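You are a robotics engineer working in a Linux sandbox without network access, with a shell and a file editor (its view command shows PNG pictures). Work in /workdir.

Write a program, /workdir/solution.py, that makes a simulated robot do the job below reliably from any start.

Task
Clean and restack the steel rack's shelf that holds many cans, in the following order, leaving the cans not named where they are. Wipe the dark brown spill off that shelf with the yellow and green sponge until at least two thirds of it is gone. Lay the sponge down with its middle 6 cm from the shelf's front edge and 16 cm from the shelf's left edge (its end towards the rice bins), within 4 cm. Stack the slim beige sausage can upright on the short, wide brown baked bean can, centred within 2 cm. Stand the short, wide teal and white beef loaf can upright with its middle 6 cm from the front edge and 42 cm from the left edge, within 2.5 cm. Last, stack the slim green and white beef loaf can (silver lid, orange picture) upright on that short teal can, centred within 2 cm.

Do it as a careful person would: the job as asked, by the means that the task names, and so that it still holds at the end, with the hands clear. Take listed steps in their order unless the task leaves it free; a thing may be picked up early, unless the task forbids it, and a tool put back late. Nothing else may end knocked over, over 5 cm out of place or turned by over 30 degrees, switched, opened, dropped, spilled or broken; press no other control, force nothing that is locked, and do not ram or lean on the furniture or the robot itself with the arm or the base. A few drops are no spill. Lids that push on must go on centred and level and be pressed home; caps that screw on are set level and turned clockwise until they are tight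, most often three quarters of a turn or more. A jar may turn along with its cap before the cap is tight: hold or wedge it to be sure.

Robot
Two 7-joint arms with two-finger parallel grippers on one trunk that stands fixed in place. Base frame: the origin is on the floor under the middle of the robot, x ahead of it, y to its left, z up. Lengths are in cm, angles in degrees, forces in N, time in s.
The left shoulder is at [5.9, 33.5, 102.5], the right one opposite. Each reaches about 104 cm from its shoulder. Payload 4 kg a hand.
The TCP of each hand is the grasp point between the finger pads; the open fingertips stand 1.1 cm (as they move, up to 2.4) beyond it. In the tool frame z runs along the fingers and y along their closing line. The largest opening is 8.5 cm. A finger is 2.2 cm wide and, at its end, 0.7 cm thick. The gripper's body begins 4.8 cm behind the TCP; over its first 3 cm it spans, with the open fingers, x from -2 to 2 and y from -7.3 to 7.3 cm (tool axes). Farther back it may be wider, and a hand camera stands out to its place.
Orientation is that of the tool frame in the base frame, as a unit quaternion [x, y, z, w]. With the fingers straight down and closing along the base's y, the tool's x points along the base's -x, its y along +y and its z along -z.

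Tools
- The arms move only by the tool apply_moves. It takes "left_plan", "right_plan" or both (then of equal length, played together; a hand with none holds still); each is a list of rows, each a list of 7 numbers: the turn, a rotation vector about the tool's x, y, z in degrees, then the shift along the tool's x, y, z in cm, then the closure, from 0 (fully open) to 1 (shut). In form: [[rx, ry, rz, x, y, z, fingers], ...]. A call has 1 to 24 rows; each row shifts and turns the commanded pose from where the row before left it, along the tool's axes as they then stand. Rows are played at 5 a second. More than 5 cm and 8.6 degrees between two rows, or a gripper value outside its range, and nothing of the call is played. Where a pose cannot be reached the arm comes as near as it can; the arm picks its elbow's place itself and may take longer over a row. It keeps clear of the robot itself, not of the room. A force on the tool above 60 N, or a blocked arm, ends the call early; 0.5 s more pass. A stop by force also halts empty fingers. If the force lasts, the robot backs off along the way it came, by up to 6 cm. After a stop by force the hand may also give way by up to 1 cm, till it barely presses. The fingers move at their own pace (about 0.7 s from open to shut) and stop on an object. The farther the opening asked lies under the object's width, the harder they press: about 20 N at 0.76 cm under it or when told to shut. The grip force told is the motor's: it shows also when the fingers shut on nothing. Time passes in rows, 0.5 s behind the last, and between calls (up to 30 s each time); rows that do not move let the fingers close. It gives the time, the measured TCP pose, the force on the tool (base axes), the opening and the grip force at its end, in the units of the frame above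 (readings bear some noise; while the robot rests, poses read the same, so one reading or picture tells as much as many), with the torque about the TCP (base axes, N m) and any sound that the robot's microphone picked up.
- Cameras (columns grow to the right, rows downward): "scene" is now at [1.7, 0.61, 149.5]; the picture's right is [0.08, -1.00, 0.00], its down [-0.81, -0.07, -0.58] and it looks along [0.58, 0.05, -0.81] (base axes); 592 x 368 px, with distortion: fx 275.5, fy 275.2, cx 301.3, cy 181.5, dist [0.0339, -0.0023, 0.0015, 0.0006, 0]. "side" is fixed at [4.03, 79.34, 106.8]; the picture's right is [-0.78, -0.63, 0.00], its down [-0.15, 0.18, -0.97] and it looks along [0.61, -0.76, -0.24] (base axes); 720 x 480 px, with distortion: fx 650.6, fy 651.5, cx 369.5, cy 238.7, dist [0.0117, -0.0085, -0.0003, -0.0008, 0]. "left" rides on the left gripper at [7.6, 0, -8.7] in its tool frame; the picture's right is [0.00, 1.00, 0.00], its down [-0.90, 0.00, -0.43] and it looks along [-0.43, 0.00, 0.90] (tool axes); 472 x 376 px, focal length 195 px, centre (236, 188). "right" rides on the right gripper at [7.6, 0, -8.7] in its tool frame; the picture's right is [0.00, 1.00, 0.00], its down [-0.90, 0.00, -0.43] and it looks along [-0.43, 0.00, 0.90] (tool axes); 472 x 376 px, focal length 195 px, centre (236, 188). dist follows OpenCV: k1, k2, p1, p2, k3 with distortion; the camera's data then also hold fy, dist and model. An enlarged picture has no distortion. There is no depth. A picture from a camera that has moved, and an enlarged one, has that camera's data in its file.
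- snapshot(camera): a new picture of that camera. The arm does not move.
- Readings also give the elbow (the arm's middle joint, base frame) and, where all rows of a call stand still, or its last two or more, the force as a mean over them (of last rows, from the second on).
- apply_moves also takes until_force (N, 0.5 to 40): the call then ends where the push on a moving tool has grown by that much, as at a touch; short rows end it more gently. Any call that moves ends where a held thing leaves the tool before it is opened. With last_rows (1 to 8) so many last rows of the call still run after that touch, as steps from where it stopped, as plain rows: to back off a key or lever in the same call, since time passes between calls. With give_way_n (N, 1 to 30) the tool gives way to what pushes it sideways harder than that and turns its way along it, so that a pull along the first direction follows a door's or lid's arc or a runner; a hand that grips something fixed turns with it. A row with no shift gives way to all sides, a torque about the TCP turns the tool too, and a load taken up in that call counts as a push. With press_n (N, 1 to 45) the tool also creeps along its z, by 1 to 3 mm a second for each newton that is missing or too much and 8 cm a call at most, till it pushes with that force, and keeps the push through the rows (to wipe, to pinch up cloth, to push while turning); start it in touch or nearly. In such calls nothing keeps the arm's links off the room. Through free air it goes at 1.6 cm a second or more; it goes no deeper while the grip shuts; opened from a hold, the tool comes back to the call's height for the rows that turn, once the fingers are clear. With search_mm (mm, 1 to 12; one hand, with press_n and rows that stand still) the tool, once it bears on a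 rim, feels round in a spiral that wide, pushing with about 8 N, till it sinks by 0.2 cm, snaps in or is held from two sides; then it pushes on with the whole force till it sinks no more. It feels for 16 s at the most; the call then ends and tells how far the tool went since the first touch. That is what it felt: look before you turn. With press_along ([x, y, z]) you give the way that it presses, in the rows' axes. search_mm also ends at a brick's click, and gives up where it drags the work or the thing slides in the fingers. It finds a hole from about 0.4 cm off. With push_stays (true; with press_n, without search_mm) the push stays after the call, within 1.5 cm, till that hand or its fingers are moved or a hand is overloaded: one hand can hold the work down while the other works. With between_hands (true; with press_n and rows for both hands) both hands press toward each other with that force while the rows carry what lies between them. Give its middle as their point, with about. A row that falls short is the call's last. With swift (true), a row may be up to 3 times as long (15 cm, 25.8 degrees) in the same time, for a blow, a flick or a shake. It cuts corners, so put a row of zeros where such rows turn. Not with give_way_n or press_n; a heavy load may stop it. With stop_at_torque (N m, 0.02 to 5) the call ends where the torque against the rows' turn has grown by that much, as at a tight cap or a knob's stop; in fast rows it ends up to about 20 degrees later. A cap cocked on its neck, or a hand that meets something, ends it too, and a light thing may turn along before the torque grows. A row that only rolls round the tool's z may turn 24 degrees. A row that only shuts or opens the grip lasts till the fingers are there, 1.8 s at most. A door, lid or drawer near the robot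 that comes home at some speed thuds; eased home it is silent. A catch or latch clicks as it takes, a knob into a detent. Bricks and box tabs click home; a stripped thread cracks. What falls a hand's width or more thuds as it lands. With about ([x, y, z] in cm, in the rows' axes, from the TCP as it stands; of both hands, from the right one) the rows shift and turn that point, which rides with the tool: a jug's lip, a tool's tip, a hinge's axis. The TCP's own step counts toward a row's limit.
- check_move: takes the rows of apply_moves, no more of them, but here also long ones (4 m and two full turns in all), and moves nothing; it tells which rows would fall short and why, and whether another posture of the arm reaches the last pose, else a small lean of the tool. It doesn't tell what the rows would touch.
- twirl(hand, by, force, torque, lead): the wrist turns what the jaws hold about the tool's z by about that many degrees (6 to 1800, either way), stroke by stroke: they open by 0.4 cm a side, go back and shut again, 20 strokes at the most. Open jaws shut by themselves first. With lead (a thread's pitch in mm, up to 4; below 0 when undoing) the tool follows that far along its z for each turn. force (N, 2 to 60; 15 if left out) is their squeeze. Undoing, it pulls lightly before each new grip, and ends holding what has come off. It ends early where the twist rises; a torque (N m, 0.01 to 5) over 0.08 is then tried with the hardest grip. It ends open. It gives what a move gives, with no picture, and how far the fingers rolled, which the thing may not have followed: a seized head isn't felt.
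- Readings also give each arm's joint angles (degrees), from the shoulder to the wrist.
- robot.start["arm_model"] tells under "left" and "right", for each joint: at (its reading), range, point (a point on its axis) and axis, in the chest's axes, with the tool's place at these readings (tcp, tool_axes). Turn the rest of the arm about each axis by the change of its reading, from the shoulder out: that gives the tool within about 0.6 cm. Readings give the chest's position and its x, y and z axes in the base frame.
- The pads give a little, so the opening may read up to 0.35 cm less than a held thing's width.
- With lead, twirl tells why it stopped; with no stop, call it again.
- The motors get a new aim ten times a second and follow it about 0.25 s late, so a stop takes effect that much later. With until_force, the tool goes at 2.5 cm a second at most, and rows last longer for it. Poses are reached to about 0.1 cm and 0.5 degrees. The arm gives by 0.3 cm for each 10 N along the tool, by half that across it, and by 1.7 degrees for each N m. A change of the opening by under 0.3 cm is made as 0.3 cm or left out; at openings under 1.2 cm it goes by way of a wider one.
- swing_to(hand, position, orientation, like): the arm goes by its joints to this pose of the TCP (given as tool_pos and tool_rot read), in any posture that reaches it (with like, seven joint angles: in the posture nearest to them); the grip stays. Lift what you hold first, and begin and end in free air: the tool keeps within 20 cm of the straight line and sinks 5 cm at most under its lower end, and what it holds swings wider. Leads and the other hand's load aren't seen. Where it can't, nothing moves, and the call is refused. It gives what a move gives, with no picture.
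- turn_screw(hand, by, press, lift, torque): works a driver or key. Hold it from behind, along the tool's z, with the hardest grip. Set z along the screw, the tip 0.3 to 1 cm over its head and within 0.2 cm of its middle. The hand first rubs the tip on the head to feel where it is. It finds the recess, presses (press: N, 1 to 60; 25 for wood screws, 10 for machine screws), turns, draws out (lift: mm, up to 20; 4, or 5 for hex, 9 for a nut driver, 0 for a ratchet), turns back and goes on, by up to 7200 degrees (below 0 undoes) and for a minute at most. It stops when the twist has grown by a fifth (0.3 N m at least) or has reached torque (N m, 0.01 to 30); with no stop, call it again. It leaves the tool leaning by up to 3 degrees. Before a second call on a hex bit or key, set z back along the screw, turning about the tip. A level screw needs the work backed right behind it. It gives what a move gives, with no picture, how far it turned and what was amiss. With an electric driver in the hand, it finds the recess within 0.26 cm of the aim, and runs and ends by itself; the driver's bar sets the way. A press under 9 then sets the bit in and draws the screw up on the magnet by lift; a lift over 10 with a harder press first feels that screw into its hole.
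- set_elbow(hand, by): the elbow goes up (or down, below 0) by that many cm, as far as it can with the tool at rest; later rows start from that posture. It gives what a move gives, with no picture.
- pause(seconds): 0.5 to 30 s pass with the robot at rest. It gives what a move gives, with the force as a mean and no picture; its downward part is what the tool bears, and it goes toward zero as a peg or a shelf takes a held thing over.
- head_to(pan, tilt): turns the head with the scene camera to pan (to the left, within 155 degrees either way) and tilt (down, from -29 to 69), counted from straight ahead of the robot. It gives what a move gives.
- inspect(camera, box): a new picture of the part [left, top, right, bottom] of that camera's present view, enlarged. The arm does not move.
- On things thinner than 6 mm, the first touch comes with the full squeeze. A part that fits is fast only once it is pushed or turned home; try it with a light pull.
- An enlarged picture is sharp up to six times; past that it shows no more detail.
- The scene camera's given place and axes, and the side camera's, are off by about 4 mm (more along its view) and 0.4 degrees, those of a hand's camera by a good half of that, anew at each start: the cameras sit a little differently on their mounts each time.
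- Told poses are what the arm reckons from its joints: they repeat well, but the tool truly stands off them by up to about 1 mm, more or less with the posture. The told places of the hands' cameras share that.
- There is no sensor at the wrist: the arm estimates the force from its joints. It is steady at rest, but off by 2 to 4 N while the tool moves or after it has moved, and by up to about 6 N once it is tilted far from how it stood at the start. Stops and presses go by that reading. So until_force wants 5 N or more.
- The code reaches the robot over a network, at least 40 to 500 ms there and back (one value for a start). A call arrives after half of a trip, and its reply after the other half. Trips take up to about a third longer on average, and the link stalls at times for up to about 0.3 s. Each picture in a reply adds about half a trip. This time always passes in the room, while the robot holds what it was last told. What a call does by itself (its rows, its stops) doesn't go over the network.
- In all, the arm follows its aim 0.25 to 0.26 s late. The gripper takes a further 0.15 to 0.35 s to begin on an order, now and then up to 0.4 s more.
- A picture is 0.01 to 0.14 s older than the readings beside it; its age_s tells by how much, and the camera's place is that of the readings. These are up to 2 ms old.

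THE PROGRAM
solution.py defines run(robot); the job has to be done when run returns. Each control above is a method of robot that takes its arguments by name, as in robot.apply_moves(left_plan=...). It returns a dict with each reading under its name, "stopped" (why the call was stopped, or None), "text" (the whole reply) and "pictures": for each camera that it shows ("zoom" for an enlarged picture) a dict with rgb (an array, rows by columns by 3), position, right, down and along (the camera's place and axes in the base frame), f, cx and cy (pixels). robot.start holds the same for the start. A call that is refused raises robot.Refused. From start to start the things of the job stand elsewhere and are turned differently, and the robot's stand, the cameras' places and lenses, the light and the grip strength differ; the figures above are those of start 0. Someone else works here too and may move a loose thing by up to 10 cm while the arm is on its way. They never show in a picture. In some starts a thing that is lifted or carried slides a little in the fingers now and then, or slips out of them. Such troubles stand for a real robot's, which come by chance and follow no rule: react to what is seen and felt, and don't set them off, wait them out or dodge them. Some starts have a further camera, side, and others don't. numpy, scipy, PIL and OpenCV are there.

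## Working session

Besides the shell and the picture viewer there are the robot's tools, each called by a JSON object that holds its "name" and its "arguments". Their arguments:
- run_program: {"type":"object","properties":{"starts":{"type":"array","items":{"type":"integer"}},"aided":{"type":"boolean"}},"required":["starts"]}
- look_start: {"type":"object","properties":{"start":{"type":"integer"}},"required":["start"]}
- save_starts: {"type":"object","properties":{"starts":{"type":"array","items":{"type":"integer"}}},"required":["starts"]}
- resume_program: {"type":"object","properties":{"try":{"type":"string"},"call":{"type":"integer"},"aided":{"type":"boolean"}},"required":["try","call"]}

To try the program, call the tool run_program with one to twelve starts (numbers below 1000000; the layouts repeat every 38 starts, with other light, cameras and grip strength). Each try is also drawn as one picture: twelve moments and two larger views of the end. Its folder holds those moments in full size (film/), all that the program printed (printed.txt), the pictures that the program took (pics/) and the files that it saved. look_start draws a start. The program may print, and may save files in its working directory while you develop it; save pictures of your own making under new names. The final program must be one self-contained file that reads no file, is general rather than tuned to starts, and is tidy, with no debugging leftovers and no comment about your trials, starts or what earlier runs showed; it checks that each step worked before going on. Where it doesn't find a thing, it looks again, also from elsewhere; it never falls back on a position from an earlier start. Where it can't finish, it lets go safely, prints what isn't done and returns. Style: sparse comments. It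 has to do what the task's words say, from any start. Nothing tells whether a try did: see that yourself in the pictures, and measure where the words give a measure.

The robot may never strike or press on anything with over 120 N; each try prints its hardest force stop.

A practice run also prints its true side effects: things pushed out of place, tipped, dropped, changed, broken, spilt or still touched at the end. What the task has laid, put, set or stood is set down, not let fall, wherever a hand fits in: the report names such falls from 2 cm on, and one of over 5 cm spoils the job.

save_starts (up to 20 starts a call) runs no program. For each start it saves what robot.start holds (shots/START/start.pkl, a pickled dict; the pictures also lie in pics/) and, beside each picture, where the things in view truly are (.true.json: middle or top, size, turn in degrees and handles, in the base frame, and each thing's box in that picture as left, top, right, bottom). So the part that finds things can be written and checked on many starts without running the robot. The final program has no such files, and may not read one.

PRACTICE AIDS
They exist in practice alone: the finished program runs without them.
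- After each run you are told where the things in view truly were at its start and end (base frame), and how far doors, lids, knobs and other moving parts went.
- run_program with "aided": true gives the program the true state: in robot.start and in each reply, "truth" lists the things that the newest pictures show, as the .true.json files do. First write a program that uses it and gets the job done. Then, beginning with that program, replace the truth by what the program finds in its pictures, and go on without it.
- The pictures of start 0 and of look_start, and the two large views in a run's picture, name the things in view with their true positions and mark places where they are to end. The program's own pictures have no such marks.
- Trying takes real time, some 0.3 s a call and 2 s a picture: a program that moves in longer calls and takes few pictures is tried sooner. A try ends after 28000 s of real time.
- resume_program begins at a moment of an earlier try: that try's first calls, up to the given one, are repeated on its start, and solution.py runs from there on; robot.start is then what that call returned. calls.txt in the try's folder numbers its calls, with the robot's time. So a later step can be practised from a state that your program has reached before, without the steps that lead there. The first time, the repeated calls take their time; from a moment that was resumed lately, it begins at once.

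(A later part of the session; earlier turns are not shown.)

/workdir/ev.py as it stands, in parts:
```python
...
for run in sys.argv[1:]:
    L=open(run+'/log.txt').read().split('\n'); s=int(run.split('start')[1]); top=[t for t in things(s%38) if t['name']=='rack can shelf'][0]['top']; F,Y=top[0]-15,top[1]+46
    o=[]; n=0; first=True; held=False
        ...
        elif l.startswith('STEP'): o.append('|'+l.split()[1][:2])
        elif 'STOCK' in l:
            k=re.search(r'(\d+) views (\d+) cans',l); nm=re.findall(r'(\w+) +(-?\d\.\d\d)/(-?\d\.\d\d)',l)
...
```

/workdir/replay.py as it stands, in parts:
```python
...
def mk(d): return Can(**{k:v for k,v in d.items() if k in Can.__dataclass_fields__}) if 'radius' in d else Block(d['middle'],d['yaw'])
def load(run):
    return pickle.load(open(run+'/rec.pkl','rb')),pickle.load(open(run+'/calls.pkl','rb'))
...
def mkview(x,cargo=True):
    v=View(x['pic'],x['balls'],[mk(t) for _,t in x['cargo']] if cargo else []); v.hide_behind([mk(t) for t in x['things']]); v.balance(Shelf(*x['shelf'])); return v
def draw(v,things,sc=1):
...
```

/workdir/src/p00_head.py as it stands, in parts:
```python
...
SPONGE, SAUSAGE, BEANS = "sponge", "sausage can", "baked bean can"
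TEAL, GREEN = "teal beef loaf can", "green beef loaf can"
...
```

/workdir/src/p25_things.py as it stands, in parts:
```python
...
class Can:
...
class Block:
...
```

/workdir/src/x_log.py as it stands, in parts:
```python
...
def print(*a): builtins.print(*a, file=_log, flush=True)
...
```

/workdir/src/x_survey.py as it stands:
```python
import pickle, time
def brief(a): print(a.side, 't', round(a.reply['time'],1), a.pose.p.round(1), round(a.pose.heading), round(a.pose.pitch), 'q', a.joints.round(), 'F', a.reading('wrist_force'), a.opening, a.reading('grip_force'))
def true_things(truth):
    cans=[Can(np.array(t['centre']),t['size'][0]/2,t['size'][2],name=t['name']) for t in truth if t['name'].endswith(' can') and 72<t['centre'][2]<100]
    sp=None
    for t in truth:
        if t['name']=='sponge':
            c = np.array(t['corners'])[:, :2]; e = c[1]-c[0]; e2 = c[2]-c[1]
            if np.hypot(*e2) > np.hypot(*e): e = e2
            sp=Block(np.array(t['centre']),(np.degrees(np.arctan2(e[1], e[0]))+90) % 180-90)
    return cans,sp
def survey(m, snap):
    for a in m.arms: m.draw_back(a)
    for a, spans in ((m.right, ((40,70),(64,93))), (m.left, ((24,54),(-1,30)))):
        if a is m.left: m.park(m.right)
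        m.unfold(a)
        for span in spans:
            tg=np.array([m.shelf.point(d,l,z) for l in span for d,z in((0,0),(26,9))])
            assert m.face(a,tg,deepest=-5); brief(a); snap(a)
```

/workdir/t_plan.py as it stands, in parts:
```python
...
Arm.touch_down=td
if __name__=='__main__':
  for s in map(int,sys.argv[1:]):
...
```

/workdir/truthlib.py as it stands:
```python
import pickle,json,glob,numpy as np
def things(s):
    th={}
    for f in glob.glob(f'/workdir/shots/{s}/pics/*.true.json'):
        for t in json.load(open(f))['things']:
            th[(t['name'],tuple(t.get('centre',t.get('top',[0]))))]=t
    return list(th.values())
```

```bash
cd /workdir && cat src/p70_job.py src/x_log.py src/x_run2.py; cat replay.py ed.py
```

```text
class Job(Watcher):
    """The steps of the task, each tried again until it is seen to be done."""

    ATTEMPTS = 6

    def __init__(self, robot):
        super().__init__(robot)
        self.spill = self.stained = None

    def holder(self):
        return next((arm for arm in self.arms if arm.held), None)

    def reach(self, name, make_plan):
        """Bring a hand before a thing, planning anew after each look until the plan holds."""
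        ready = None
        for _ in range(8):
            thing = self.find(name)
            for arm in sorted(self.arms, key=lambda arm: -arm.sign * thing.middle[1]):
                plan = make_plan(arm, thing)
                if plan:
                    break
            else:
                raise Failed(f"no free way to the {name}")
            if arm is ready and arm.pose.near(plan.approach[-1], 2, 8):
                return arm, thing, plan
            self.make_way(arm, plan.approach + plan.moves + plan.later, plan.spot)
            arm.asked_opening = plan.opening
            self.drive(arm, plan.approach)
            ready = arm if self.all_as_known(arm) else None
        raise Failed(f"the {name} could not be pinned down")

    def take(self, arm, thing, plan):
        """Put the fingers round a thing, make sure that it is still there, and lift it."""
        arm.asked_opening, expected = plan.opening, thing.middle.copy()
        arm.move(*plan.approach, *plan.moves, speed=8, within=0.25)
        gone, thing = self.glance(arm), self.known(thing.name)
        if thing and thing not in gone and apart(thing.middle, expected) < 1.2:
            arm.set_opening(SPONGE_GRIP if thing is self.sponge else 0.0)
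            if arm.grips(thing):
                across = arm.pose.R[:, 1]
                self.forget(thing)
                arm.hold(replace(thing, middle=thing.middle + across * (across @ (arm.pose.p - thing.middle))))
                arm.move(arm.pose.shifted(LIFT * UP), speed=5)
                return
            arm.set_opening(plan.opening)
        arm.move(*plan.moves[::-1], plan.approach[-1], speed=8)
        self.search(expected)
        raise Failed("the grasp missed")

    def take_sponge(self, spot):
        for _ in range(6):
            arm, sponge, plan = self.reach(SPONGE, lambda arm, sponge: plan_sponge(self, arm, sponge, spot))
            if plan.opening != TWIST_OPENING:
                self.take(arm, sponge, plan)
                return arm
            arm.move(*plan.approach, *plan.moves[:2], speed=6, within=0.2)
            arm.move(*plan.moves[2:], speed=4)
            self.sponge = sponge.carried(plan.moves[1], plan.moves[-2])
        raise Failed("the sponge could not be turned to the hand")

    def take_can(self, name, spots):
        arm, can, plan = self.reach(name, lambda arm, can: plan_can(self, arm, can, spots()))
        self.take(arm, can, plan)
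        return arm

    def check_cargo(self, arm):
        if not arm.grips(arm.held):
            raise Failed(f"the {arm.held.name} slipped")
        if isinstance(arm.held, Can):
            fit = fit_held([self.hand_view(arm, with_cargo=False)], arm.cargo, arm.pose)
            if fit.match > HELD_MATCH:
                arm.hold(fit)

    def put(self, arm, spots):
        """Carry the held thing to its place and set it down, looking at both before and above the place."""
        for _ in range(8):
            self.check_cargo(arm)
            landing = plan_landing(self, arm, arm.joints, arm.pose, arm.cargo, spots())
            if landing is None:
                raise Failed(f"no free way to the place for the {arm.held.name}")
            self.make_way(arm, [*landing.carry, landing.down, landing.away], landing.spot)
            if not self.all_as_known(self.other(arm)):
                continue
            if apart(arm.pose.p, landing.down.p) < 1.2 and arm.pose.near(landing.down, 4.5, 9):
                break
            poses = sweep([arm.pose, *landing.carry], 1.7, 4)
            short = list(itertools.takewhile(lambda pose: apart(pose.p, landing.spot) > 8, poses))
            arm.move(*(short if len(short) > 2 and landing.spot[2] > SHELF_HEIGHT + 1 else poses), speed=9)
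        else:
            raise Failed(f"the place for the {arm.held.name} could not be pinned down")
        arm.move(*landing.carry, speed=5, within=0.2)
        if isinstance(arm.held, Block):
            arm.move(landing.down, speed=4)
        elif not arm.touch_down(arm.pose.p[2] - landing.down.p[2]):
            arm.move(landing.carry[-1], speed=5)
            self.search(landing.spot)
            raise Failed(f"nothing bore the {arm.held.name}")
        thing = arm.cargo.carried(arm.pose, landing.down)
        arm.hold(None)
        self.remember(thing)
        arm.set_opening(FULL_OPENING)
        arm.move(landing.away.shifted(arm.pose.p - landing.down.p), speed=7)

    def free_spots(self, point):
        """Roomy spots on the front of the shelf, away from where things are to go, the nearest first."""
        spots = self.shelf.point(*np.meshgrid(np.arange(7, 18, 2.5), np.arange(12, 84, 2.5))).reshape(-1, 3)
        room = np.min([thing.distance(spots + 2 * UP) for thing in self.things()]
                      + [np.linalg.norm(spots - self.shelf.point(*TEAL_PLACE), axis=1) - 5], 0)
        return list(spots[np.argsort(np.linalg.norm(spots - point, axis=1) - 6 * np.minimum(room, 7))[:8]])

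    def recover(self):
        """After a trouble: set aside what is still held, or see where it went."""
        for arm in self.arms:
            if arm.held:
                arm.wait(1.0)
                where = arm.cargo.foot
                if arm.grips(arm.held):
                    self.put(arm, lambda: self.free_spots(where))
                else:
                    arm.hold(None)
                    arm.set_opening(FULL_OPENING)
                    self.search(where)

    def until(self, done, attempt):
        trouble = None
        for _ in range(self.ATTEMPTS):
            try:
                if trouble:
                    self.recover()
                trouble = None
                attempt()
                if done():
                    return
            except Failed as failure:
                trouble = failure
        raise trouble or Failed("it did not come out right")

    def spots_round(self, place, leeway):
        centre = self.shelf.point(*place)
        return [centre] + [centre + leeway * level(heading) for heading in (90, -90, 135, -135, 180, 45, -45, 0)]

    def look_round(self):
        views = self.survey()
        for across in (None, 46, 18, 74):
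            if across:
                views = self.search(self.shelf.point(0, across)) + [self.head_view()]
            for view in views:
                view.hide_behind(self.things())
            self.spill = self.stained = find_spill(views, self.shelf, self.things())
            if self.spill is not None:
                return
        raise Failed("the spill was not found")

    def wipe_once(self):
        cells = self.shelf.grid(SPILL_CELL)
        spot = cells[self.stained].mean(0)
        arm = self.holder() or self.take_sponge(spot)
        strokes = plan_strokes(self, arm, cells[self.stained])
        if strokes is None:
            raise Failed("no free way over the spill")
        carry, last = strokes
        self.make_way(arm, [*carry, last], spot)
        if not self.all_as_known(self.other(arm)):
            return
        arm.move(*carry, speed=9)
        ends = [pose.shifted(-(LIFT + 0.25) * UP) for pose in (carry[-1], last)]
        arm.move(ends[0], speed=4)
        arm.move(ends[1], *ends, ends[0], speed=7)
        arm.move(carry[-1], speed=4)
        stained, shown = stains([self.hand_view(self.other(arm)), self.hand_view(arm), self.head_view()],
                                self.shelf, self.things())
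        nearby = cv2.dilate(self.spill.astype(np.uint8), np.ones((25, 65))) > 0
        self.stained = np.where(shown, stained & nearby, self.stained)

    def wipe(self):
        self.until(lambda: self.stained.sum() < 0.15 * self.spill.sum(), self.wipe_once)

    def bring(self, name, spots, tolerance):
        """Put a thing on the first of the spots that can be had."""
        def done():
            thing = self.known(name)
            return thing and np.linalg.norm(thing.foot - spots()[0]) < tolerance

        def attempt():
            arm = self.holder() or (self.take_sponge(spots()[0]) if name == SPONGE else self.take_can(name, spots))
            self.put(arm, spots)
            self.all_as_known(arm)

        self.until(done, attempt)

    def steps(self):
        def stack(name, base):
            return f"stack the {name} on the {base}", lambda: self.bring(name, lambda: [self.find(base).top], 1.4)

        return [("look over the shelf", self.look_round),
                ("wipe the spill", self.wipe),
                ("lay the sponge down", lambda: self.bring(SPONGE, lambda: self.spots_round(SPONGE_PLACE, 2.2), 3.0)),
                stack(SAUSAGE, BEANS),
                (f"stand the {TEAL} in its place",
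                 lambda: self.bring(TEAL, lambda: self.spots_round(TEAL_PLACE, 1.2), 1.8)),
                stack(GREEN, TEAL)]
import builtins, pickle, time, traceback
_log = open('log.txt', 'w')
def print(*a): builtins.print(*a, file=_log, flush=True)
CALLS = []
class Spy:
    def __init__(s, robot): s._r = robot; s.start = robot.start; s.Refused = robot.Refused; s.n = 0; s.last = None
    def __getattr__(s, name):
        f = getattr(s._r, name)
        def call(**kw):
            t = time.time(); r = f(**kw); s.n += 1; s.last = r
            side = kw.get('hand') or ('left' if 'left_plan' in kw else 'right' if 'right_plan' in kw else None)
            CALLS.append((name, kw, {k: v for k, v in r.items() if k not in ('pictures',)}))
            if side and name != 'check_move':
                P = Pose(np.array(r[side+'_tool_pos']), Rotation.from_quat(r[side+'_tool_rot']).as_matrix())
                extra = {k: v for k, v in r.items() if not k.startswith(('left', 'right', 'chest', 'head')) and k not in ('stopped', 'text', 'time', 'truth', 'pictures')}
                print('  #%d %.0fs(%.0f)' % (s.n, r['time'], time.time()-t), name[:5], side[0], len(kw.get(side+'_plan', [])), P.p.round(1), round(P.heading), round(P.pitch), 'q', np.round(r[side+'_joint angles']).astype(int).tolist(), 'F', r[side+'_wrist_force'], r[side+'_opening'], r[side+'_grip_force'], (r['stopped'] or '')[:110], extra or '')
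            return r
        return call


TRUE = {}
TN = {SAUSAGE: 'sausage can', BEANS: 'baked bean can', TEAL: 'family size beef loaf can', GREEN: 'small beef loaf can', SPONGE: 'sponge'}
def note_truth(r):
    for t in r.get('truth') or []:
        if 'centre' in t and (t['name'].endswith(' can') and 'brine' not in t['name'] and t['centre'][1] > -60 or t['name'] == 'sponge'):
            old = TRUE.get(t['name']); TRUE[t['name']] = np.array(t['centre'])
            if old is not None and np.linalg.norm(old-t['centre']) > 0.35: print('      true move', t['name'], old, '->', np.array(t['centre']), t.get('tilt', ''))
def err(t):
    return (t.middle-TRUE[TN[t.name]]).round(1) if t and TN.get(t.name) in TRUE else t and t.middle.round(1)
_fit_held = fit_held
def fit_held(views, can, pose):
    f = _fit_held(views, can, pose); print('    held fit', round(f.match, 2), 'foot moved', f.foot-can.foot, 'axis', f.axis, 'err', err(can), '->', err(f)); return f
_find_sponge = find_sponge
def find_sponge(views, shelf):
    b, m = _find_sponge(views, shelf)
    if m > .45: print('    sponge', round(m, 2), shelf.local(b.middle)[:2].round(1), round(b.yaw), 'err', err(b))
    return b, m
Failed.__init__ = lambda s, t: (Exception.__init__(s, t), print('    TROUBLE', t))[0]
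class Dev(Job):
    rec = []
    def view(s, pic, with_cargo=True):
        note_truth(s.robot.last)
        s.rec.append(dict(pic=pic, truth=s.robot.last.get('truth'), call=s.robot.n, tag=[f.name for f in traceback.extract_stack()[-6:-1]], balls=np.vstack([b.balls() for b in s.arms]), shelf=(*s.shelf.corner[:2], s.shelf.yaw),
            things=[dict(vars(t)) for t in s.things()], cargo=[(a.side, dict(vars(a.cargo))) for a in s.arms if a.held], poses={b.side: (b.pose.p, b.pose.R, b.opening) for b in s.arms}))
        return super().view(pic, with_cargo)
    def take_stock(s, views):
        super().take_stock(views)
        print('    STOCK', len(views), 'views', len(s.cans), 'cans; shelf', s.shelf.corner, round(s.shelf.yaw, 2), ' '.join('%s %.2f/%.2f %s' % (c.name[:5], likeness(c, c.name), max(likeness(o, c.name) for o in s.cans if o is not c and abs(o.height-c.height) < .5), err(c)) for c in s.cans if c.name))
    def glance(s, arm):
        gone = super().glance(arm); print('    glance', arm.side[0], len(s.rec)-1, 'GONE %s' % [(t.name, s.shelf.local(t.middle).round(1).tolist()) for t in gone] if gone else '', ' '.join('%s %s' % (c.name[:2], err(c)[:2]) for c in s.cans if c.name and apart(c.middle, arm.pose.p) < 15)); return gone
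    def wipe_once(s):
        super().wipe_once(); print('    WIPED', s.stained.sum()/16, 'of', s.spill.sum()/16)
def run(robot):
    np.set_printoptions(precision=2, suppress=True, linewidth=200)
    job = Dev(Spy(robot))
    try:
        for name, step in job.steps():
            print('STEP', name); step()
        builtins.print('done')
    except Exception as e: print(traceback.format_exc()); builtins.print('EXC', repr(e))
    finally:
        pickle.dump(job.rec, open('rec.pkl', 'wb'))
        pickle.dump(CALLS, open('calls.pkl', 'wb'))
"""offline state of a dev run"""
import sys,time,glob,traceback,pickle
from mock import *
for f in sorted(glob.glob('/workdir/src/p[0-7]*.py'))+['/workdir/src/x_survey.py']: exec(compile(open(f).read(),f,'exec'))
np.set_printoptions(precision=2,suppress=True,linewidth=200)
def mk(d): return Can(**{k:v for k,v in d.items() if k in Can.__dataclass_fields__}) if 'radius' in d else Block(d['middle'],d['yaw'])
def load(run):
    return pickle.load(open(run+'/rec.pkl','rb')),pickle.load(open(run+'/calls.pkl','rb'))
def state(run,k=-1,call=None):
    rec,calls=load(run); x=rec[k]; s=int(run.split('start')[1])%38
    R=Mock(s,globals()); m=Job(R); [R.state.update(c[2]) for c in calls[:call or x['call']]]
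    for a in m.arms: a.reply=dict(R.state)
    m.shelf=Shelf(*x['shelf'])
    for t in x['things']: m.remember(mk(t))
    for side,t in x['cargo']: getattr(m,side).hold(mk(t))
    return m,x
def mkview(x,cargo=True):
    v=View(x['pic'],x['balls'],[mk(t) for _,t in x['cargo']] if cargo else []); v.hide_behind([mk(t) for t in x['things']]); v.balance(Shelf(*x['shelf'])); return v
def draw(v,things,sc=1):
    im=cv2.resize(np.ascontiguousarray(v.rgb[...,::-1]).astype(np.uint8),None,fx=sc,fy=sc,interpolation=cv2.INTER_CUBIC)
    for c in things:
        o=c.outline()
        if ((o-v.eye)@v.axes[2]).min()<1: continue
        uv=((v.project(o)+.5)*sc-.5)
        for ring in ((uv[:16],uv[32:]) if isinstance(c,Can) else [cv2.convexHull(uv[1::2].astype('f4'))[:,0]]): cv2.polylines(im,[np.round(ring*8).astype(np.int32)],True,(0,255,255) if c.name else (0,255,0),1,cv2.LINE_AA,3)
    return im
def sub(p,*pairs):
    import glob
    p=glob.glob('/workdir/src/'+p+'*')[0] if '/' not in p else p
    s=open(p).read()
    for a,b in zip(pairs[::2],pairs[1::2]):
        if isinstance(a,tuple):
            i=s.index(a[0]); j=s.index(a[1],i) if a[1] else len(s); s=s[:i]+b+s[j:]
        else:
            assert a in s,a; s=s.replace(a,b)
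    open(p,'w').write(s)
```

```bash
cd /workdir && sed -i "s/elif 'STOCK' in l:/elif l.startswith('    STOCK'):/" ev.py && python ev.py runs/010*
```

```text
010_start12 F50 |lo S6:11 b.63/0.16 s.42/0.00 t.33/0.00 |wi W12/32 W0/32 |la |st |st |st S3:12 #128H0.57[-0.7  0.1  0.3]e[-0.3 -0.   0.3] #131H0.48[ 0.8 -0.1 -0.1]e[0.1 0.  0.2] #136H0.51[ 1.4 -0.1 -0.1]e[ 1.  -0.1  0. ]
010_start16 F55 |lo S6:12 b.52/0.16 g.26/-0.07 s.41/0.02 t.25/0.00 |wi W10/29 W0/29 |la |st |st #97H0.53[ 0.6 -0.  -0.4]e[ 0.7 -0.  -0.3] |st #115H0.59[ 0.2 -0.1 -0.7]e[ 0.5 -0.2 -0.7]
010_start18 F65 |lo S6:12 b.57/0.12 g.27/-0.06 s.42/0.01 t.49/0.00 |wi W0/33 |la |st |st #88H0.52[ 0.5 -0.  -0.7]e[ 0.3  0.1 -0.7] #92H0.53[ 0.3  0.1 -0.1]e[ 0.4  0.3 -0.8]
010_start2 F60 |lo S6:12 b.58/0.20 g.19/-0.09 s.38/0.08 t.22/0.00 |wi W10/31 W0/31 |la |st #74H0.53[-0.1  0.1 -3.6]e[ 0.1  0.1 -0.1] #74!no free way to the place for the sausage can #80H0.58[-0.7 -0.1 -0.4]e[-0.1  0.1 -0.6] |st |st #127 v44 GONE 'green beef loaf can', [16.9, 30.3, 4.4] S3:12
010_start20 F60 |lo S6:12 b.53/0.15 g.24/-0.07 s.41/0.01 t.29/0.00 |wi W5/29 W0/29 |la |st |st |st
010_start24 F65 |lo S6:12 b.61/0.13 g.25/-0.09 s.42/0.01 t.44/0.00 |wi W12/34 W0/34 |la |st #83H0.51[ 0.4 -0.2 -0.7]e[ 0.4 -0.2 -0.6] #91H0.47[ 2.2  0.3 -0.2]e[ 1.7  0.1 -0.8] #94H0.51[ 0.1  0.  -0.1]e[ 1.5  0.1 -1.1] #100 v32 GONE 'sausage can', [16.1, 60.3, 11.9] S3:13 |st #127 v42 GONE '', [28.4, 59.1, 3.8] #130H0.5[ 0.5 -0.  -0.9]e[ 0.4 -0.1 -1. ] |st
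010_start31 F50 |lo S6:12 b.64/0.17 g.20/-0.09 s.27/0.01 t.19/0.00 |wi W9/30 W0/30 |la |st #78H0.55[ 1.1 -0.3 -0. ]e[ 0.1 -0.  -0.1] |st #95H0.5[ 3.3 -0.  -1.1]e[ 1.9  0.  -1.3] #98H0.55[ 0.   0.  -0.4]e[ 1.3  0.6 -2.3] S3:11gs #109!nothing bore the teal beef loaf can #109H0.52[ 0.1  0.  -0. ]e[ 1.3  0.7 -2.2] #115H0.55[-0.1 -0.   0. ]e[ 1.3  0.6 -2.2] S3:12gsb #125!nothing bore the teal beef loaf can #125H0.56[ 0.  0. -0.]e[ 1.2  0.7 -2.3] #130H0.51[ 0.  0. -0.]e[ 1.1  0.7 -2.3] S3:12gsb #140!nothing bore the teal beef loaf can #140H0.52[ 0.  0. -0.]e[ 1.2  0.8 -2.2] S3:12gsb #152!nothing bore the teal beef loaf can #152H0.5[0. 0. 0.]e[ 1.1  0.8 -2.3] S3:12gsb #164!nothing bore the teal beef loaf can #164H0.52[0. 0. 0.]e[ 1.1  0.8 -2.3] S3:12gsb #176!nothing bore the teal beef loaf can
010_start36 F65 |lo S6:10 b.61/0.15 s.40/0.00 t.37/0.00 |wi W15/33 W0/33 |la |st |st #93H0.53[-0.7 -0.2 -0.1]e[-0.  -0.1 -0.1] |st S3:11 #109!no free way to the green beef loaf can #109!no free way to the green beef loaf can #109!no free way to the green beef loaf can #109!no free way to the green beef loaf can #109!no free way to the green beef loaf can #109!no free way to the green beef loaf can
010_start5 F70 |lo S6:12 b.56/0.12 g.26/-0.14 t.41/0.00 |wi W11/34 W0/34 |la |st S3:13gtb S3:14gtb S3:14gtb #82!the sausage can was not found S3:14gtb S3:13gtb S3:13gtb #99!the sausage can was not found S3:13gtb S3:12gtb S3:12gtb #117!the sausage can was not found S3:12gtb S3:12gtb S3:12gtb #136!the sausage can was not found S3:13gtb S3:12gtb S3:12gtb #154!the sausage can was not found S3:12gtb S3:12gtb S3:12gtb #175!the sausage can was not found
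010_start9 F70 |lo S6:12 b.47/0.11 g.26/-0.04 s.34/0.00 t.38/0.00 |wi W1/33 |la |st |st #104 v32 GONE 'teal beef loaf can', [14.6, 76.2, 3.9] S3:12 #130 v42 GONE 'green beef loaf can', [17.0, 30.7, 4.4] S3:12 |st
```

```bash
cd /workdir && grep -n -v "^  #" runs/010_start31/log.txt | sed -n 18,60p | cut -c1-220; echo; grep -n "^  #\(7[0-9]\|8[0-9]\|9[0-9]\|10[0-9]\) " runs/010_start31/log.txt | cut -c1-200
```

```text
55:    WIPED 0.0 of 30.4375
56:STEP lay the sponge down
58:    glance r 17  
60:      true move sponge [54.9 19.1 75. ] -> [56.5 34.2 75.4] 
61:    glance r 18  
66:      true move sponge [56.5 34.2 75.4] -> [56.2 34.2 73.8] 
67:    sponge 0.96 [ 6.1 16.1] 32 err [-0.  -0.3  0. ]
68:    glance l 19  
69:STEP stack the sausage can on the baked bean can
74:    glance r 20  ba [-0.2  0.2] sa [-0.2  0.3] te [-0.1  0.3]
76:    glance r 21  ba [-0.2  0.2] sa [-0.3  0.4] te [-0.   0.2]
79:      true move sausage can [ 61.3 -19.8  76.6] -> [ 61.3 -19.7  78.3] 0
80:    held fit 0.5 foot moved [-0.49  0.16 -0.12] axis [ 0.12 -0.04  0.99] err [-0.4  0.2  0. ] -> [-0.4  0.2 -0.1]
82:    glance l 23  
84:      true move sausage can [ 61.3 -19.7  78.3] -> [ 61.7 -18.2  87.2] 1
85:    held fit 0.55 foot moved [ 1.08 -0.28 -0.04] axis [-0.04  0.    1.  ] err [-0.3  0.1 -0.1] -> [ 0.1 -0.  -0.1]
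86:    glance l 25  
88:      true move sausage can [ 61.7 -18.2  87.2] -> [ 64.2 -10.   87.3] 1
89:    held fit 0.51 foot moved [-0.27 -0.04 -0.19] axis [0.06 0.01 1.  ] err [ 0.   0.1 -0.2] -> [ 0.   0.1 -0.4]
90:    glance l 27  
95:      true move sausage can [ 64.1 -10.   87.3] -> [64.3 -9.9 84.1] 0
96:    glance r 28  ba [-0.1  0.2] sa [0.  0.2]
97:STEP stand the teal beef loaf can in its place
100:    glance r 29  te [-0.   0.3]
102:    glance r 30  te [-0.   0.2]
105:      true move family size beef loaf can [ 64.6 -26.7  76.1] -> [ 64.6 -26.4  77.8] 0
106:    held fit 0.5 foot moved [ 3.29 -0.01 -1.08] axis [-0.32  0.    0.95] err [-0.2  0.   0. ] -> [ 1.9  0.  -1.3]
107:    glance l 32  
109:      true move sausage can [64.3 -9.9 84.1] -> [65.4 -4.6 84.1] 0
110:      true move baked bean can [ 64.4 -10.1  75.9] -> [65.6 -4.6 75.9] 0
111:      true move family size beef loaf can [ 64.6 -26.4  77.8] -> [54.8  7.4 79.8] 19
112:    held fit 0.55 foot moved [ 0.    0.   -0.43] axis [-0. -0.  1.] err [ 1.3  0.6 -1.8] -> [ 1.3  0.6 -2.3]
113:    glance l 34  
118:      true move family size beef loaf can [54.8  7.4 79.8] -> [54.7  7.4 80.2] 19
122:    sponge 0.89 [ 6.1 16.1] 32 err [-0.  -0.3  0. ]
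123:    STOCK 3 views 11 cans; shelf [50.17 50.07 72.2 ] -0.22 green 0.21/-0.08 [-0.3 -0.3  0. ] sausa 0.21/0.03 [-2.2 -3.9  0. ]
124:    TROUBLE nothing bore the teal beef loaf can
125:    held fit 0.52 foot moved [ 0.05  0.02 -0.01] axis [-0. -0.  1.] err [ 1.2  0.6 -2.2] -> [ 1.3  0.7 -2.2]
127:    sponge 0.94 [ 6.  15.9] 33 err [-0. -0.  0.]
128:    glance l 39  
130:      true move family size beef loaf can [54.7  7.4 80.1] -> [55.7 20.  80.1] 19
131:    held fit 0.55 foot moved [-0.05 -0.02  0.02] axis [-0. -0.  1.] err [ 1.3  0.6 -2.3] -> [ 1.3  0.6 -2.2]
132:    sponge 0.95 [ 5.9 15.9] 32 err [-0.2 -0.   0. ]

75:  #71 153s(3) apply r 7 [ 61.1 -19.5  76.8] -18 13 q [37, 74, -5, 116, -56, -87, -6] F [-0.7, -1.0, 3.2] 8.52 0.1  
77:  #73 156s(4) apply r 2 [ 61.1 -19.5  76.8] -18 13 q [37, 74, -5, 117, -56, -87, -6] F [-0.5, -0.7, 2.7] 5.35 26.2  
78:  #74 157s(2) apply r 2 [ 61.  -19.6  78.6] -18 13 q [37, 71, -5, 118, -56, -86, -5] F [0.6, 0.4, -1.3] 5.35 26.2  
81:  #76 160s(5) apply l 4 [52.   6.2 82.1] -48 18 q [10, 64, -1, 137, 36, -88, 13] F [3.5, 0.0, 0.8] 8.52 0.1  
83:  #78 163s(4) apply r 7 [ 61.5 -18.1  87.5] -15 11 q [37, 58, -5, 124, -54, -83, 1] F [-1.5, -1.6, 0.6] 5.35 26.3  
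87:  #81 166s(4) apply r 7 [ 63.9 -10.   87.5] 9 14 q [31, 55, -2, 126, -23, -78, 1] F [-0.4, -1.2, -1.0] 5.35 26.4  
91:  #84 169s(4) apply r 2 [ 63.8 -10.   87.6] 9 10 q [32, 59, -1, 126, -23, -85, -1] F [-0.1, 0.4, -0.6] 5.35 26.7  
92:  #85 174s(7) apply r 21 [ 64.  -10.   84.4] 9 10 q [32, 64, -1, 124, -23, -88, -2] F [-0.4, 0.2, 2.4] 5.35 26.3 stopped in row 20 (right hand): the force on the tool changed by as much as was aske
93:  #86 176s(3) apply r 2 [ 64.  -10.   84.4] 9 10 q [32, 64, -1, 124, -23, -88, -2] F [-0.7, 0.1, 2.7] 8.47 0.1  
94:  #87 178s(2) apply r 6 [ 56.3 -11.2  84.4] 9 10 q [36, 67, -4, 136, -29, -102, -8] F [0.4, -1.1, 1.9] 8.47 0.1  
98:  #89 181s(3) apply l 5 [52.1 22.1 82.2] -48 35 q [-6, 47, 13, 134, 65, -64, -4] F [3.7, 0.2, 0.3] 8.52 0.1  
99:  #90 183s(2) apply r 5 [ 59.  -26.4  78.7] 0 20 q [20, 69, 6, 138, -15, -95, -13] F [-0.8, -0.6, 1.3] 8.47 0.2  
101:  #92 186s(3) apply r 5 [ 64.7 -26.4  75.7] 0 20 q [18, 71, 7, 127, -13, -86, -11] F [-0.9, 0.4, 1.8] 8.47 0.0  
103:  #94 190s(5) apply r 2 [ 64.7 -26.3  75.7] 0 20 q [18, 71, 7, 127, -13, -86, -11] F [-1.4, 3.0, 3.5] 6.89 26.7  
104:  #95 191s(2) apply r 2 [ 64.5 -26.4  77.4] 0 20 q [18, 68, 7, 128, -12, -85, -11] F [0.0, -0.7, -1.5] 6.89 26.6  
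108:  #98 197s(9) apply r 21 [54.7  7.4 79.4] 24 38 q [47, 51, -3, 115, -33, -40, 12] F [0.5, -1.6, -2.8] 6.89 26.7  
114:  #101 199s(2) apply r 1 [54.7  7.4 79.9] 24 39 q [47, 50, -2, 114, -34, -38, 13] F [0.2, -1.0, -3.5] 6.89 27.3  
115:  #102 203s(6) apply r 16 [54.7  7.5 76.8] 24 39 q [47, 54, -3, 114, -32, -41, 11] F [0.4, 0.2, 0.0] 6.89 26.8  
116:  #103 204s(3) apply r 4 [54.6  7.3 79.8] 24 39 q [46, 50, -4, 115, -34, -40, 13] F [-1.1, -1.3, -4.4] 6.89 26.8  
117:  #104 210s(10) apply l 23 [37.  14.2 82.2] 24 26 q [79, 54, -1, 132, -100, -64, -7] F [-2.0, 0.3, 2.6] 8.52 0.0  
119:  #106 217s(11) apply l 22 [48.2 30.  82.2] -48 26 q [-55, 58, -24, 133, 80, -44, 13] F [3.0, 0.6, 2.0] 8.52 0.1  
120:  #107 219s(3) set_e l 0 [48.2 30.  82.2] -48 26 q [-41, 55, -5, 134, 81, -61, 10] F [2.2, 1.5, 1.3] 8.52 0.1  
121:  #109 221s(3) apply l 3 [48.  22.1 82.2] -60 26 q [-32, 55, -9, 131, 83, -58, 7] F [3.6, 1.3, 1.0] 8.52 0.1  
```

```bash
cd /workdir && cat > t_held.py <<'E'
"""draw held fits of a run"""
from replay import *
TN = {SAUSAGE: 'sausage can', BEANS: 'baked bean can', TEAL: 'family size beef loaf can', GREEN: 'small beef loaf can', SPONGE: 'sponge'}
ims=[]
for a in sys.argv[2:]:
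    run,calls_=a.split(':'); rec,calls=load('runs/'+run)
    for x in rec:
        if x['call'] in map(int,calls_.split(',')):
            v=mkview(x,False); th=[mk(t) for _,t in x['cargo']]+[mk(t) for t in x['things'] if t.get('name')]
            im=draw(v,th,1.3); cv2.putText(im,f"{run} {x['call']}",(5,20),0,.6,(255,255,255),2); ims.append(im)
            for c in th[:1]:
                print(x['call'],c.name,c.middle,[ (t.get('centre'),{k:v for k,v in t.items() if k not in ('name','centre','box','size')}) for t in x['truth'] if t['name']==TN[c.name]])
while len(ims)%3: ims.append(ims[0]*0)
cv2.imwrite(sys.argv[1],np.vstack([np.hstack(ims[i:i+3]) for i in range(0,len(ims),3)]))
E
python - <<'E'
import pickle
rec=pickle.load(open('/workdir/runs/010_start31/rec.pkl','rb'))
print([(x['call'],x['tag'][-2]) for x in rec[18:45]])
E
```

```text
[(60, 'glance'), (65, 'glance'), (70, 'glance'), (72, 'glance'), (75, 'check_cargo'), (77, 'glance'), (79, 'check_cargo'), (80, 'glance'), (82, 'check_cargo'), (83, 'glance'), (88, 'glance'), (91, 'glance'), (93, 'glance'), (96, 'check_cargo'), (97, 'glance'), (99, 'check_cargo'), (100, 'glance'), (105, 'scan'), (108, 'scan'), (110, 'scan'), (112, 'check_cargo'), (114, 'glance'), (116, 'check_cargo'), (117, 'glance'), (122, 'scan'), (124, 'scan'), (126, 'scan')]
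```

```bash
cd /workdir && python t_held.py v/h.png 010_start31:75,79,82,93,96,99
```

```text
75 sausage can [ 60.9  -19.51  78.34] [([61.3, -19.7, 78.3], {'yaw': -54.0, 'tilt': 0, 'foot_top_z': [73.9, 82.7]})]
79 sausage can [ 61.35 -18.1   87.09] [([61.7, -18.2, 87.2], {'yaw': -51.0, 'tilt': 1, 'foot_top_z': [82.8, 91.7]})]
82 sausage can [64.25 -9.89 87.1 ] [([64.2, -10.0, 87.3], {'yaw': -27.0, 'tilt': 1, 'foot_top_z': [82.8, 91.8]})]
93 baked bean can [64.29 -9.95 75.95] [([64.4, -10.1, 75.9], {'yaw': -95.0, 'tilt': 0, 'foot_top_z': [72.2, 79.7]})]
96 teal beef loaf can [ 64.45 -26.37  77.8 ] [([64.6, -26.4, 77.8], {'yaw': -114.0, 'tilt': 0, 'foot_top_z': [73.9, 81.7]})]
99 teal beef loaf can [56.07  8.02 77.95] [([54.8, 7.4, 79.8], {'yaw': -89.0, 'tilt': 19, 'foot_top_z': [74.6, 85.0]})]
```

View /workdir/v/h.png

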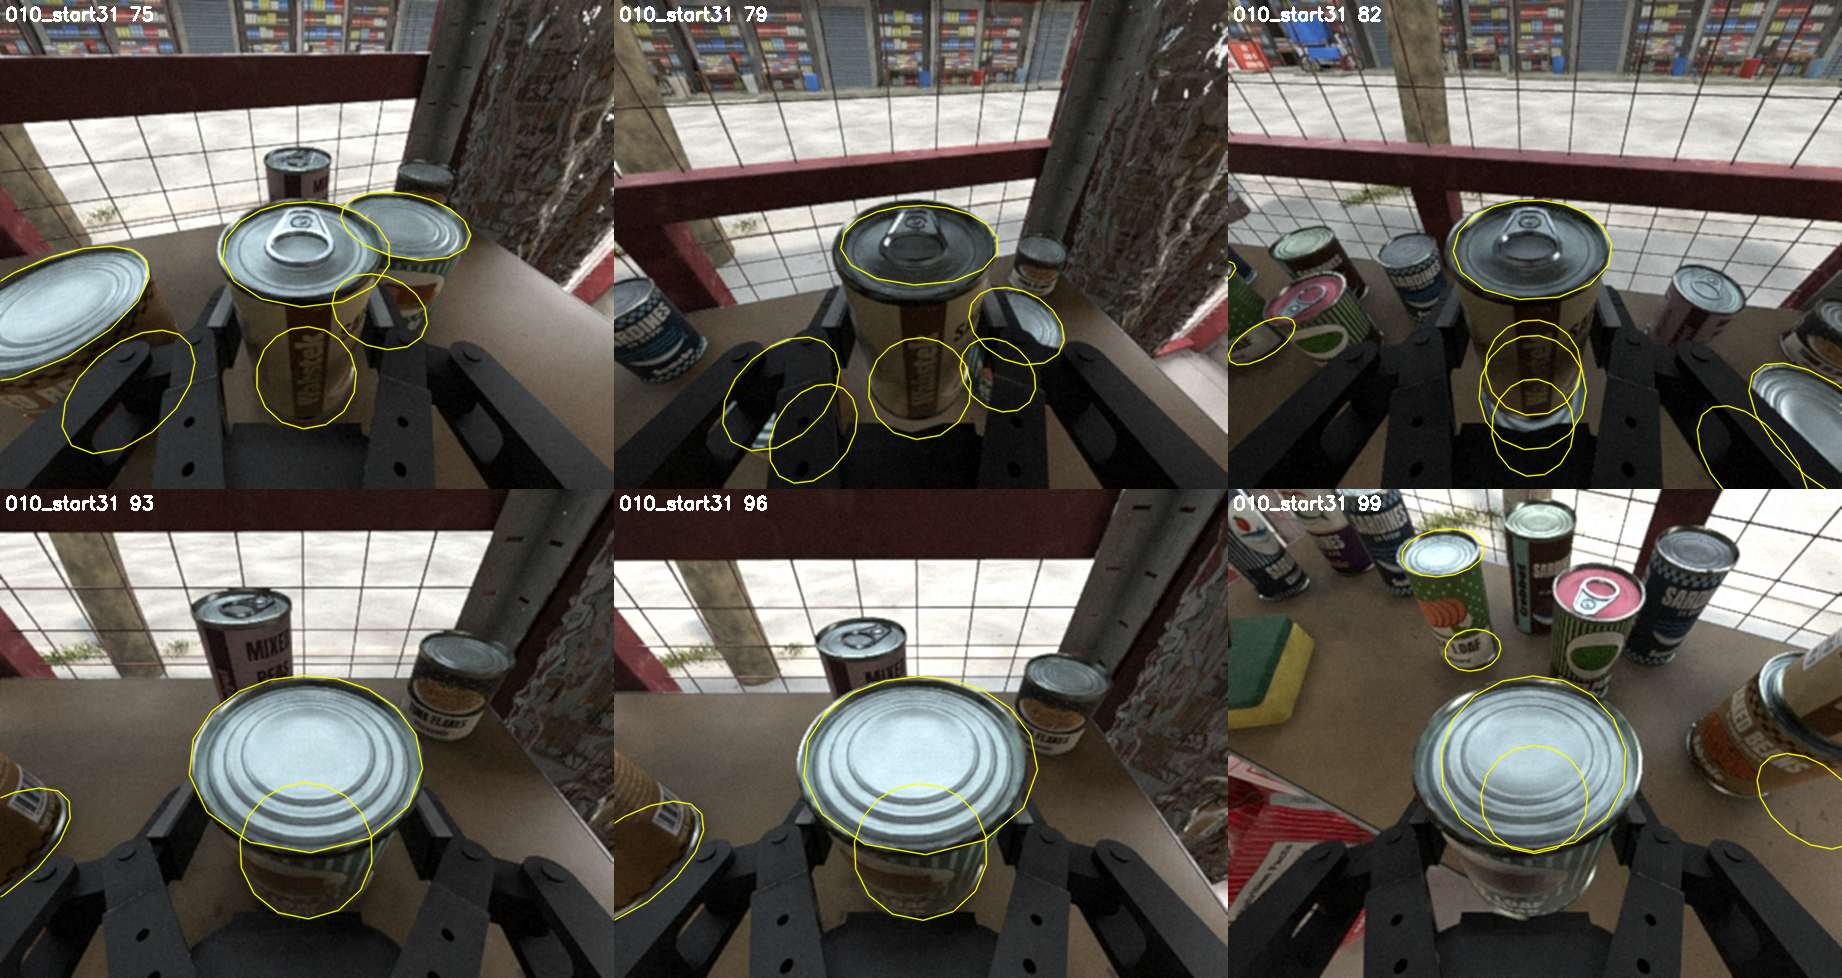

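```bash
cd /workdir && cat > t_views.py <<'E'
"""draw recorded views with the things known just after them"""
from replay import *
ims=[]
sc=float(sys.argv[2])
for a in sys.argv[3:]:
    run,ks,kk=(a.split(':')+[''])[:3]; rec,calls=load('runs/'+run)
    for k in map(int,ks.split(',')):
        x=rec[k]; y=rec[int(kk)] if kk else x
        v=mkview(x,False); th=[mk(t) for _,t in x['cargo']]+[mk(t) for t in y['things']]
        im=draw(v,th,sc); im=cv2.resize(im,(int(472*sc),int(376*sc))); cv2.putText(im,f"{run} v{k} #{x['call']}",(5,20),0,.6,(255,255,255),2); ims.append(im)
while len(ims)%3 and len(ims)>3: ims.append(ims[0]*0)
cv2.imwrite(sys.argv[1],np.vstack([np.hstack(ims[i:i+3]) for i in range(0,len(ims),3)]))
E
python t_views.py v/a.png 1.3 010_start36:3,4,5:6 010_start5:0,1,2:6
```

```text
(no output)
```

View /workdir/v/a.png

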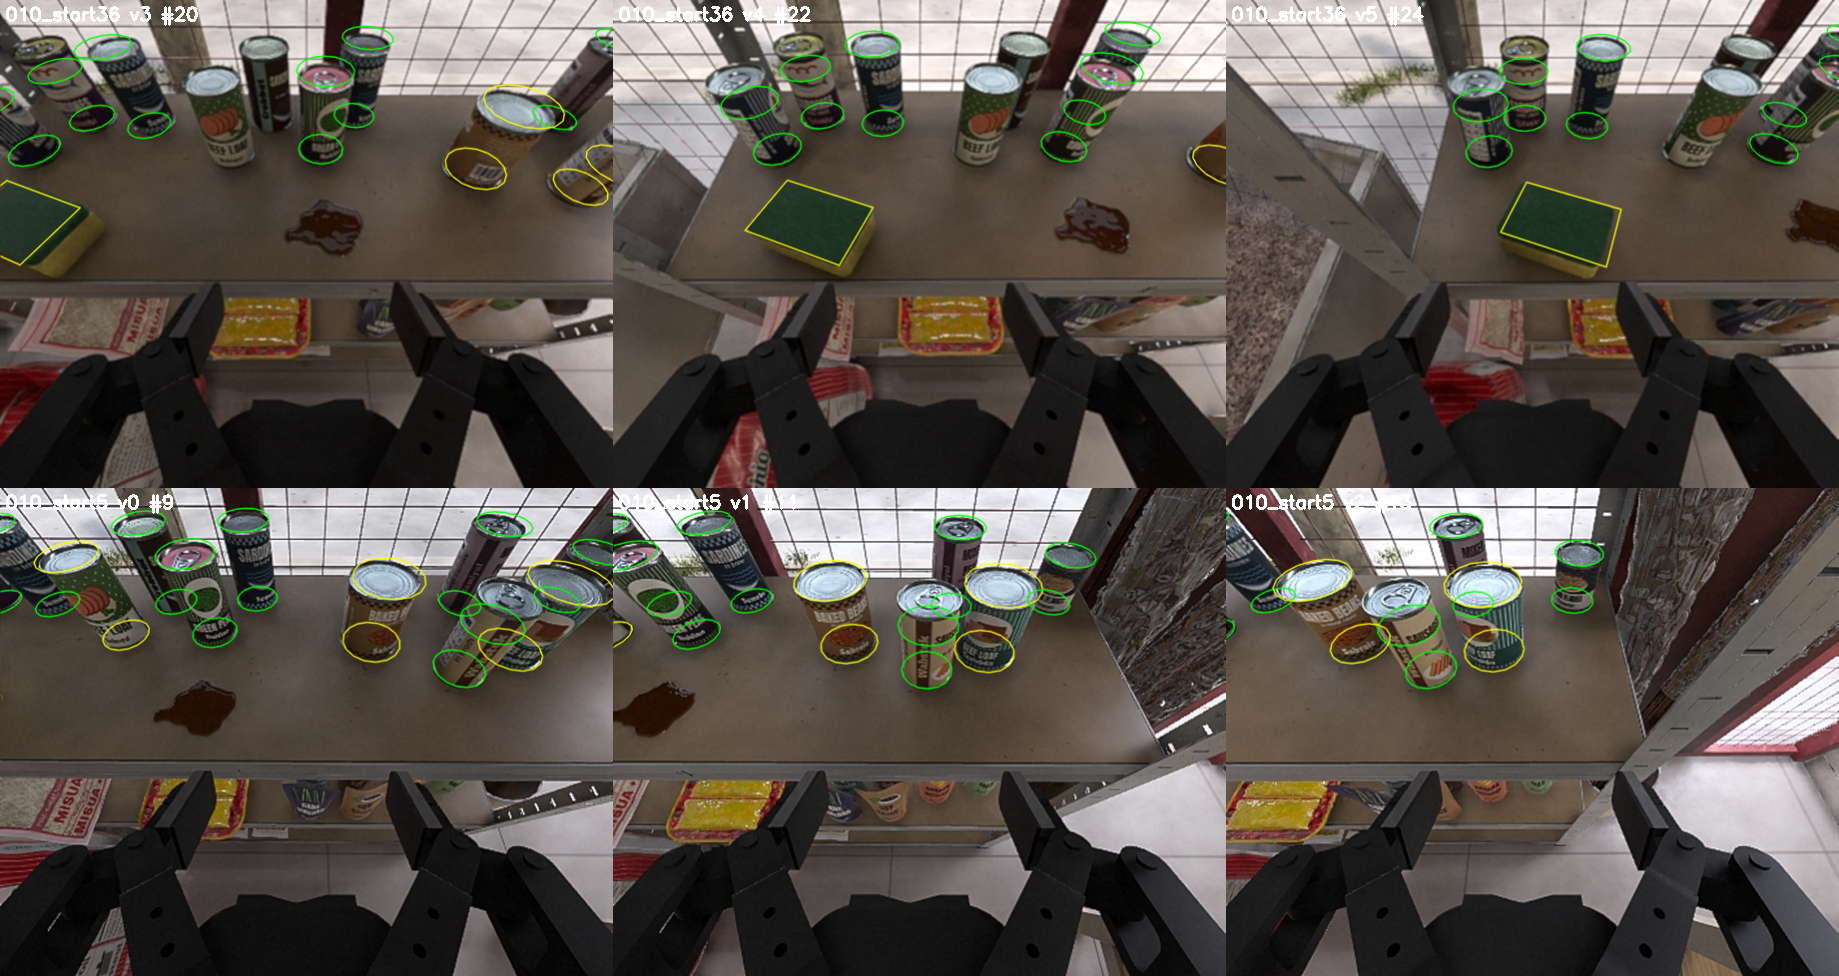

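```bash
cd /workdir && cat > t_true.py <<'E'
from replay import *
def true_things(x):
    out=[]
    for t in x['truth']:
        if 'centre' in t and t['name'].endswith(' can') and 'foot_top_z' in t and 70<t['centre'][2]<95:
            z=t['foot_top_z']; out.append(Can(np.array([*t['centre'][:2],np.mean(z)]),t['size'][0]/2,z[1]-z[0],name=t['name']))
        if t['name']=='sponge': out.append(Block(np.array(t['centre']),t['yaw']))
    return out
if __name__=='__main__':
  ims=[]
  sc=float(sys.argv[2])
  for a in sys.argv[3:]:
    run,ks=a.split(':'); rec,calls=load('runs/'+run)
    for k in map(int,ks.split(',')):
        x=rec[k]; v=mkview(x,False)
        print(k,{a:(np.round(b,3).tolist() if a!='model' and b is not None and not isinstance(b,str) else b) for a,b in x['pic'].items() if a not in('rgb','right','down')}, x['shelf'], [t for t in x['truth'] if t['name']=='rack can shelf'][:1])
        im=draw(v,true_things(x),sc); cv2.putText(im,f"{run} v{k} #{x['call']}",(5,20),0,.6,(255,255,255),2); ims.append(im[:int(250*sc)])
  cv2.imwrite(sys.argv[1],np.vstack([np.hstack(ims[i:i+3]) for i in range(0,len(ims),3)]))
E
python t_true.py v/a.png 1.3 010_start36:3,4,5 010_start5:0,1,2
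```

```text
3 {'position': [56.87, 5.46, 93.33], 'along': [0.5, -0.002, -0.866], 'f': 195.1, 'cx': 236.0, 'cy': 188.0, 'age_s': 0.038} (np.float64(65.39999999999999), np.float64(45.4), np.float64(-0.25)) [{'name': 'rack can shelf', 'top': [80.0, -1.0, 72.2], 'size': [83.9, 27.7], 'yaw': -90.0}]Traceback (most recent call last):
  File "/workdir/t_true.py", line 17, in <module>
    im=draw(v,true_things(x),sc); cv2.putText(im,f"{run} v{k} #{x['call']}",(5,20),0,.6,(255,255,255),2); ims.append(im[:int(250*sc)])
              ~~~~~~~~~~~^^^
  File "/workdir/t_true.py", line 7, in true_things
    if t['name']=='sponge': out.append(Block(np.array(t['centre']),t['yaw']))
                                                                   ~^^^^^^^
KeyError: 'yaw'
```

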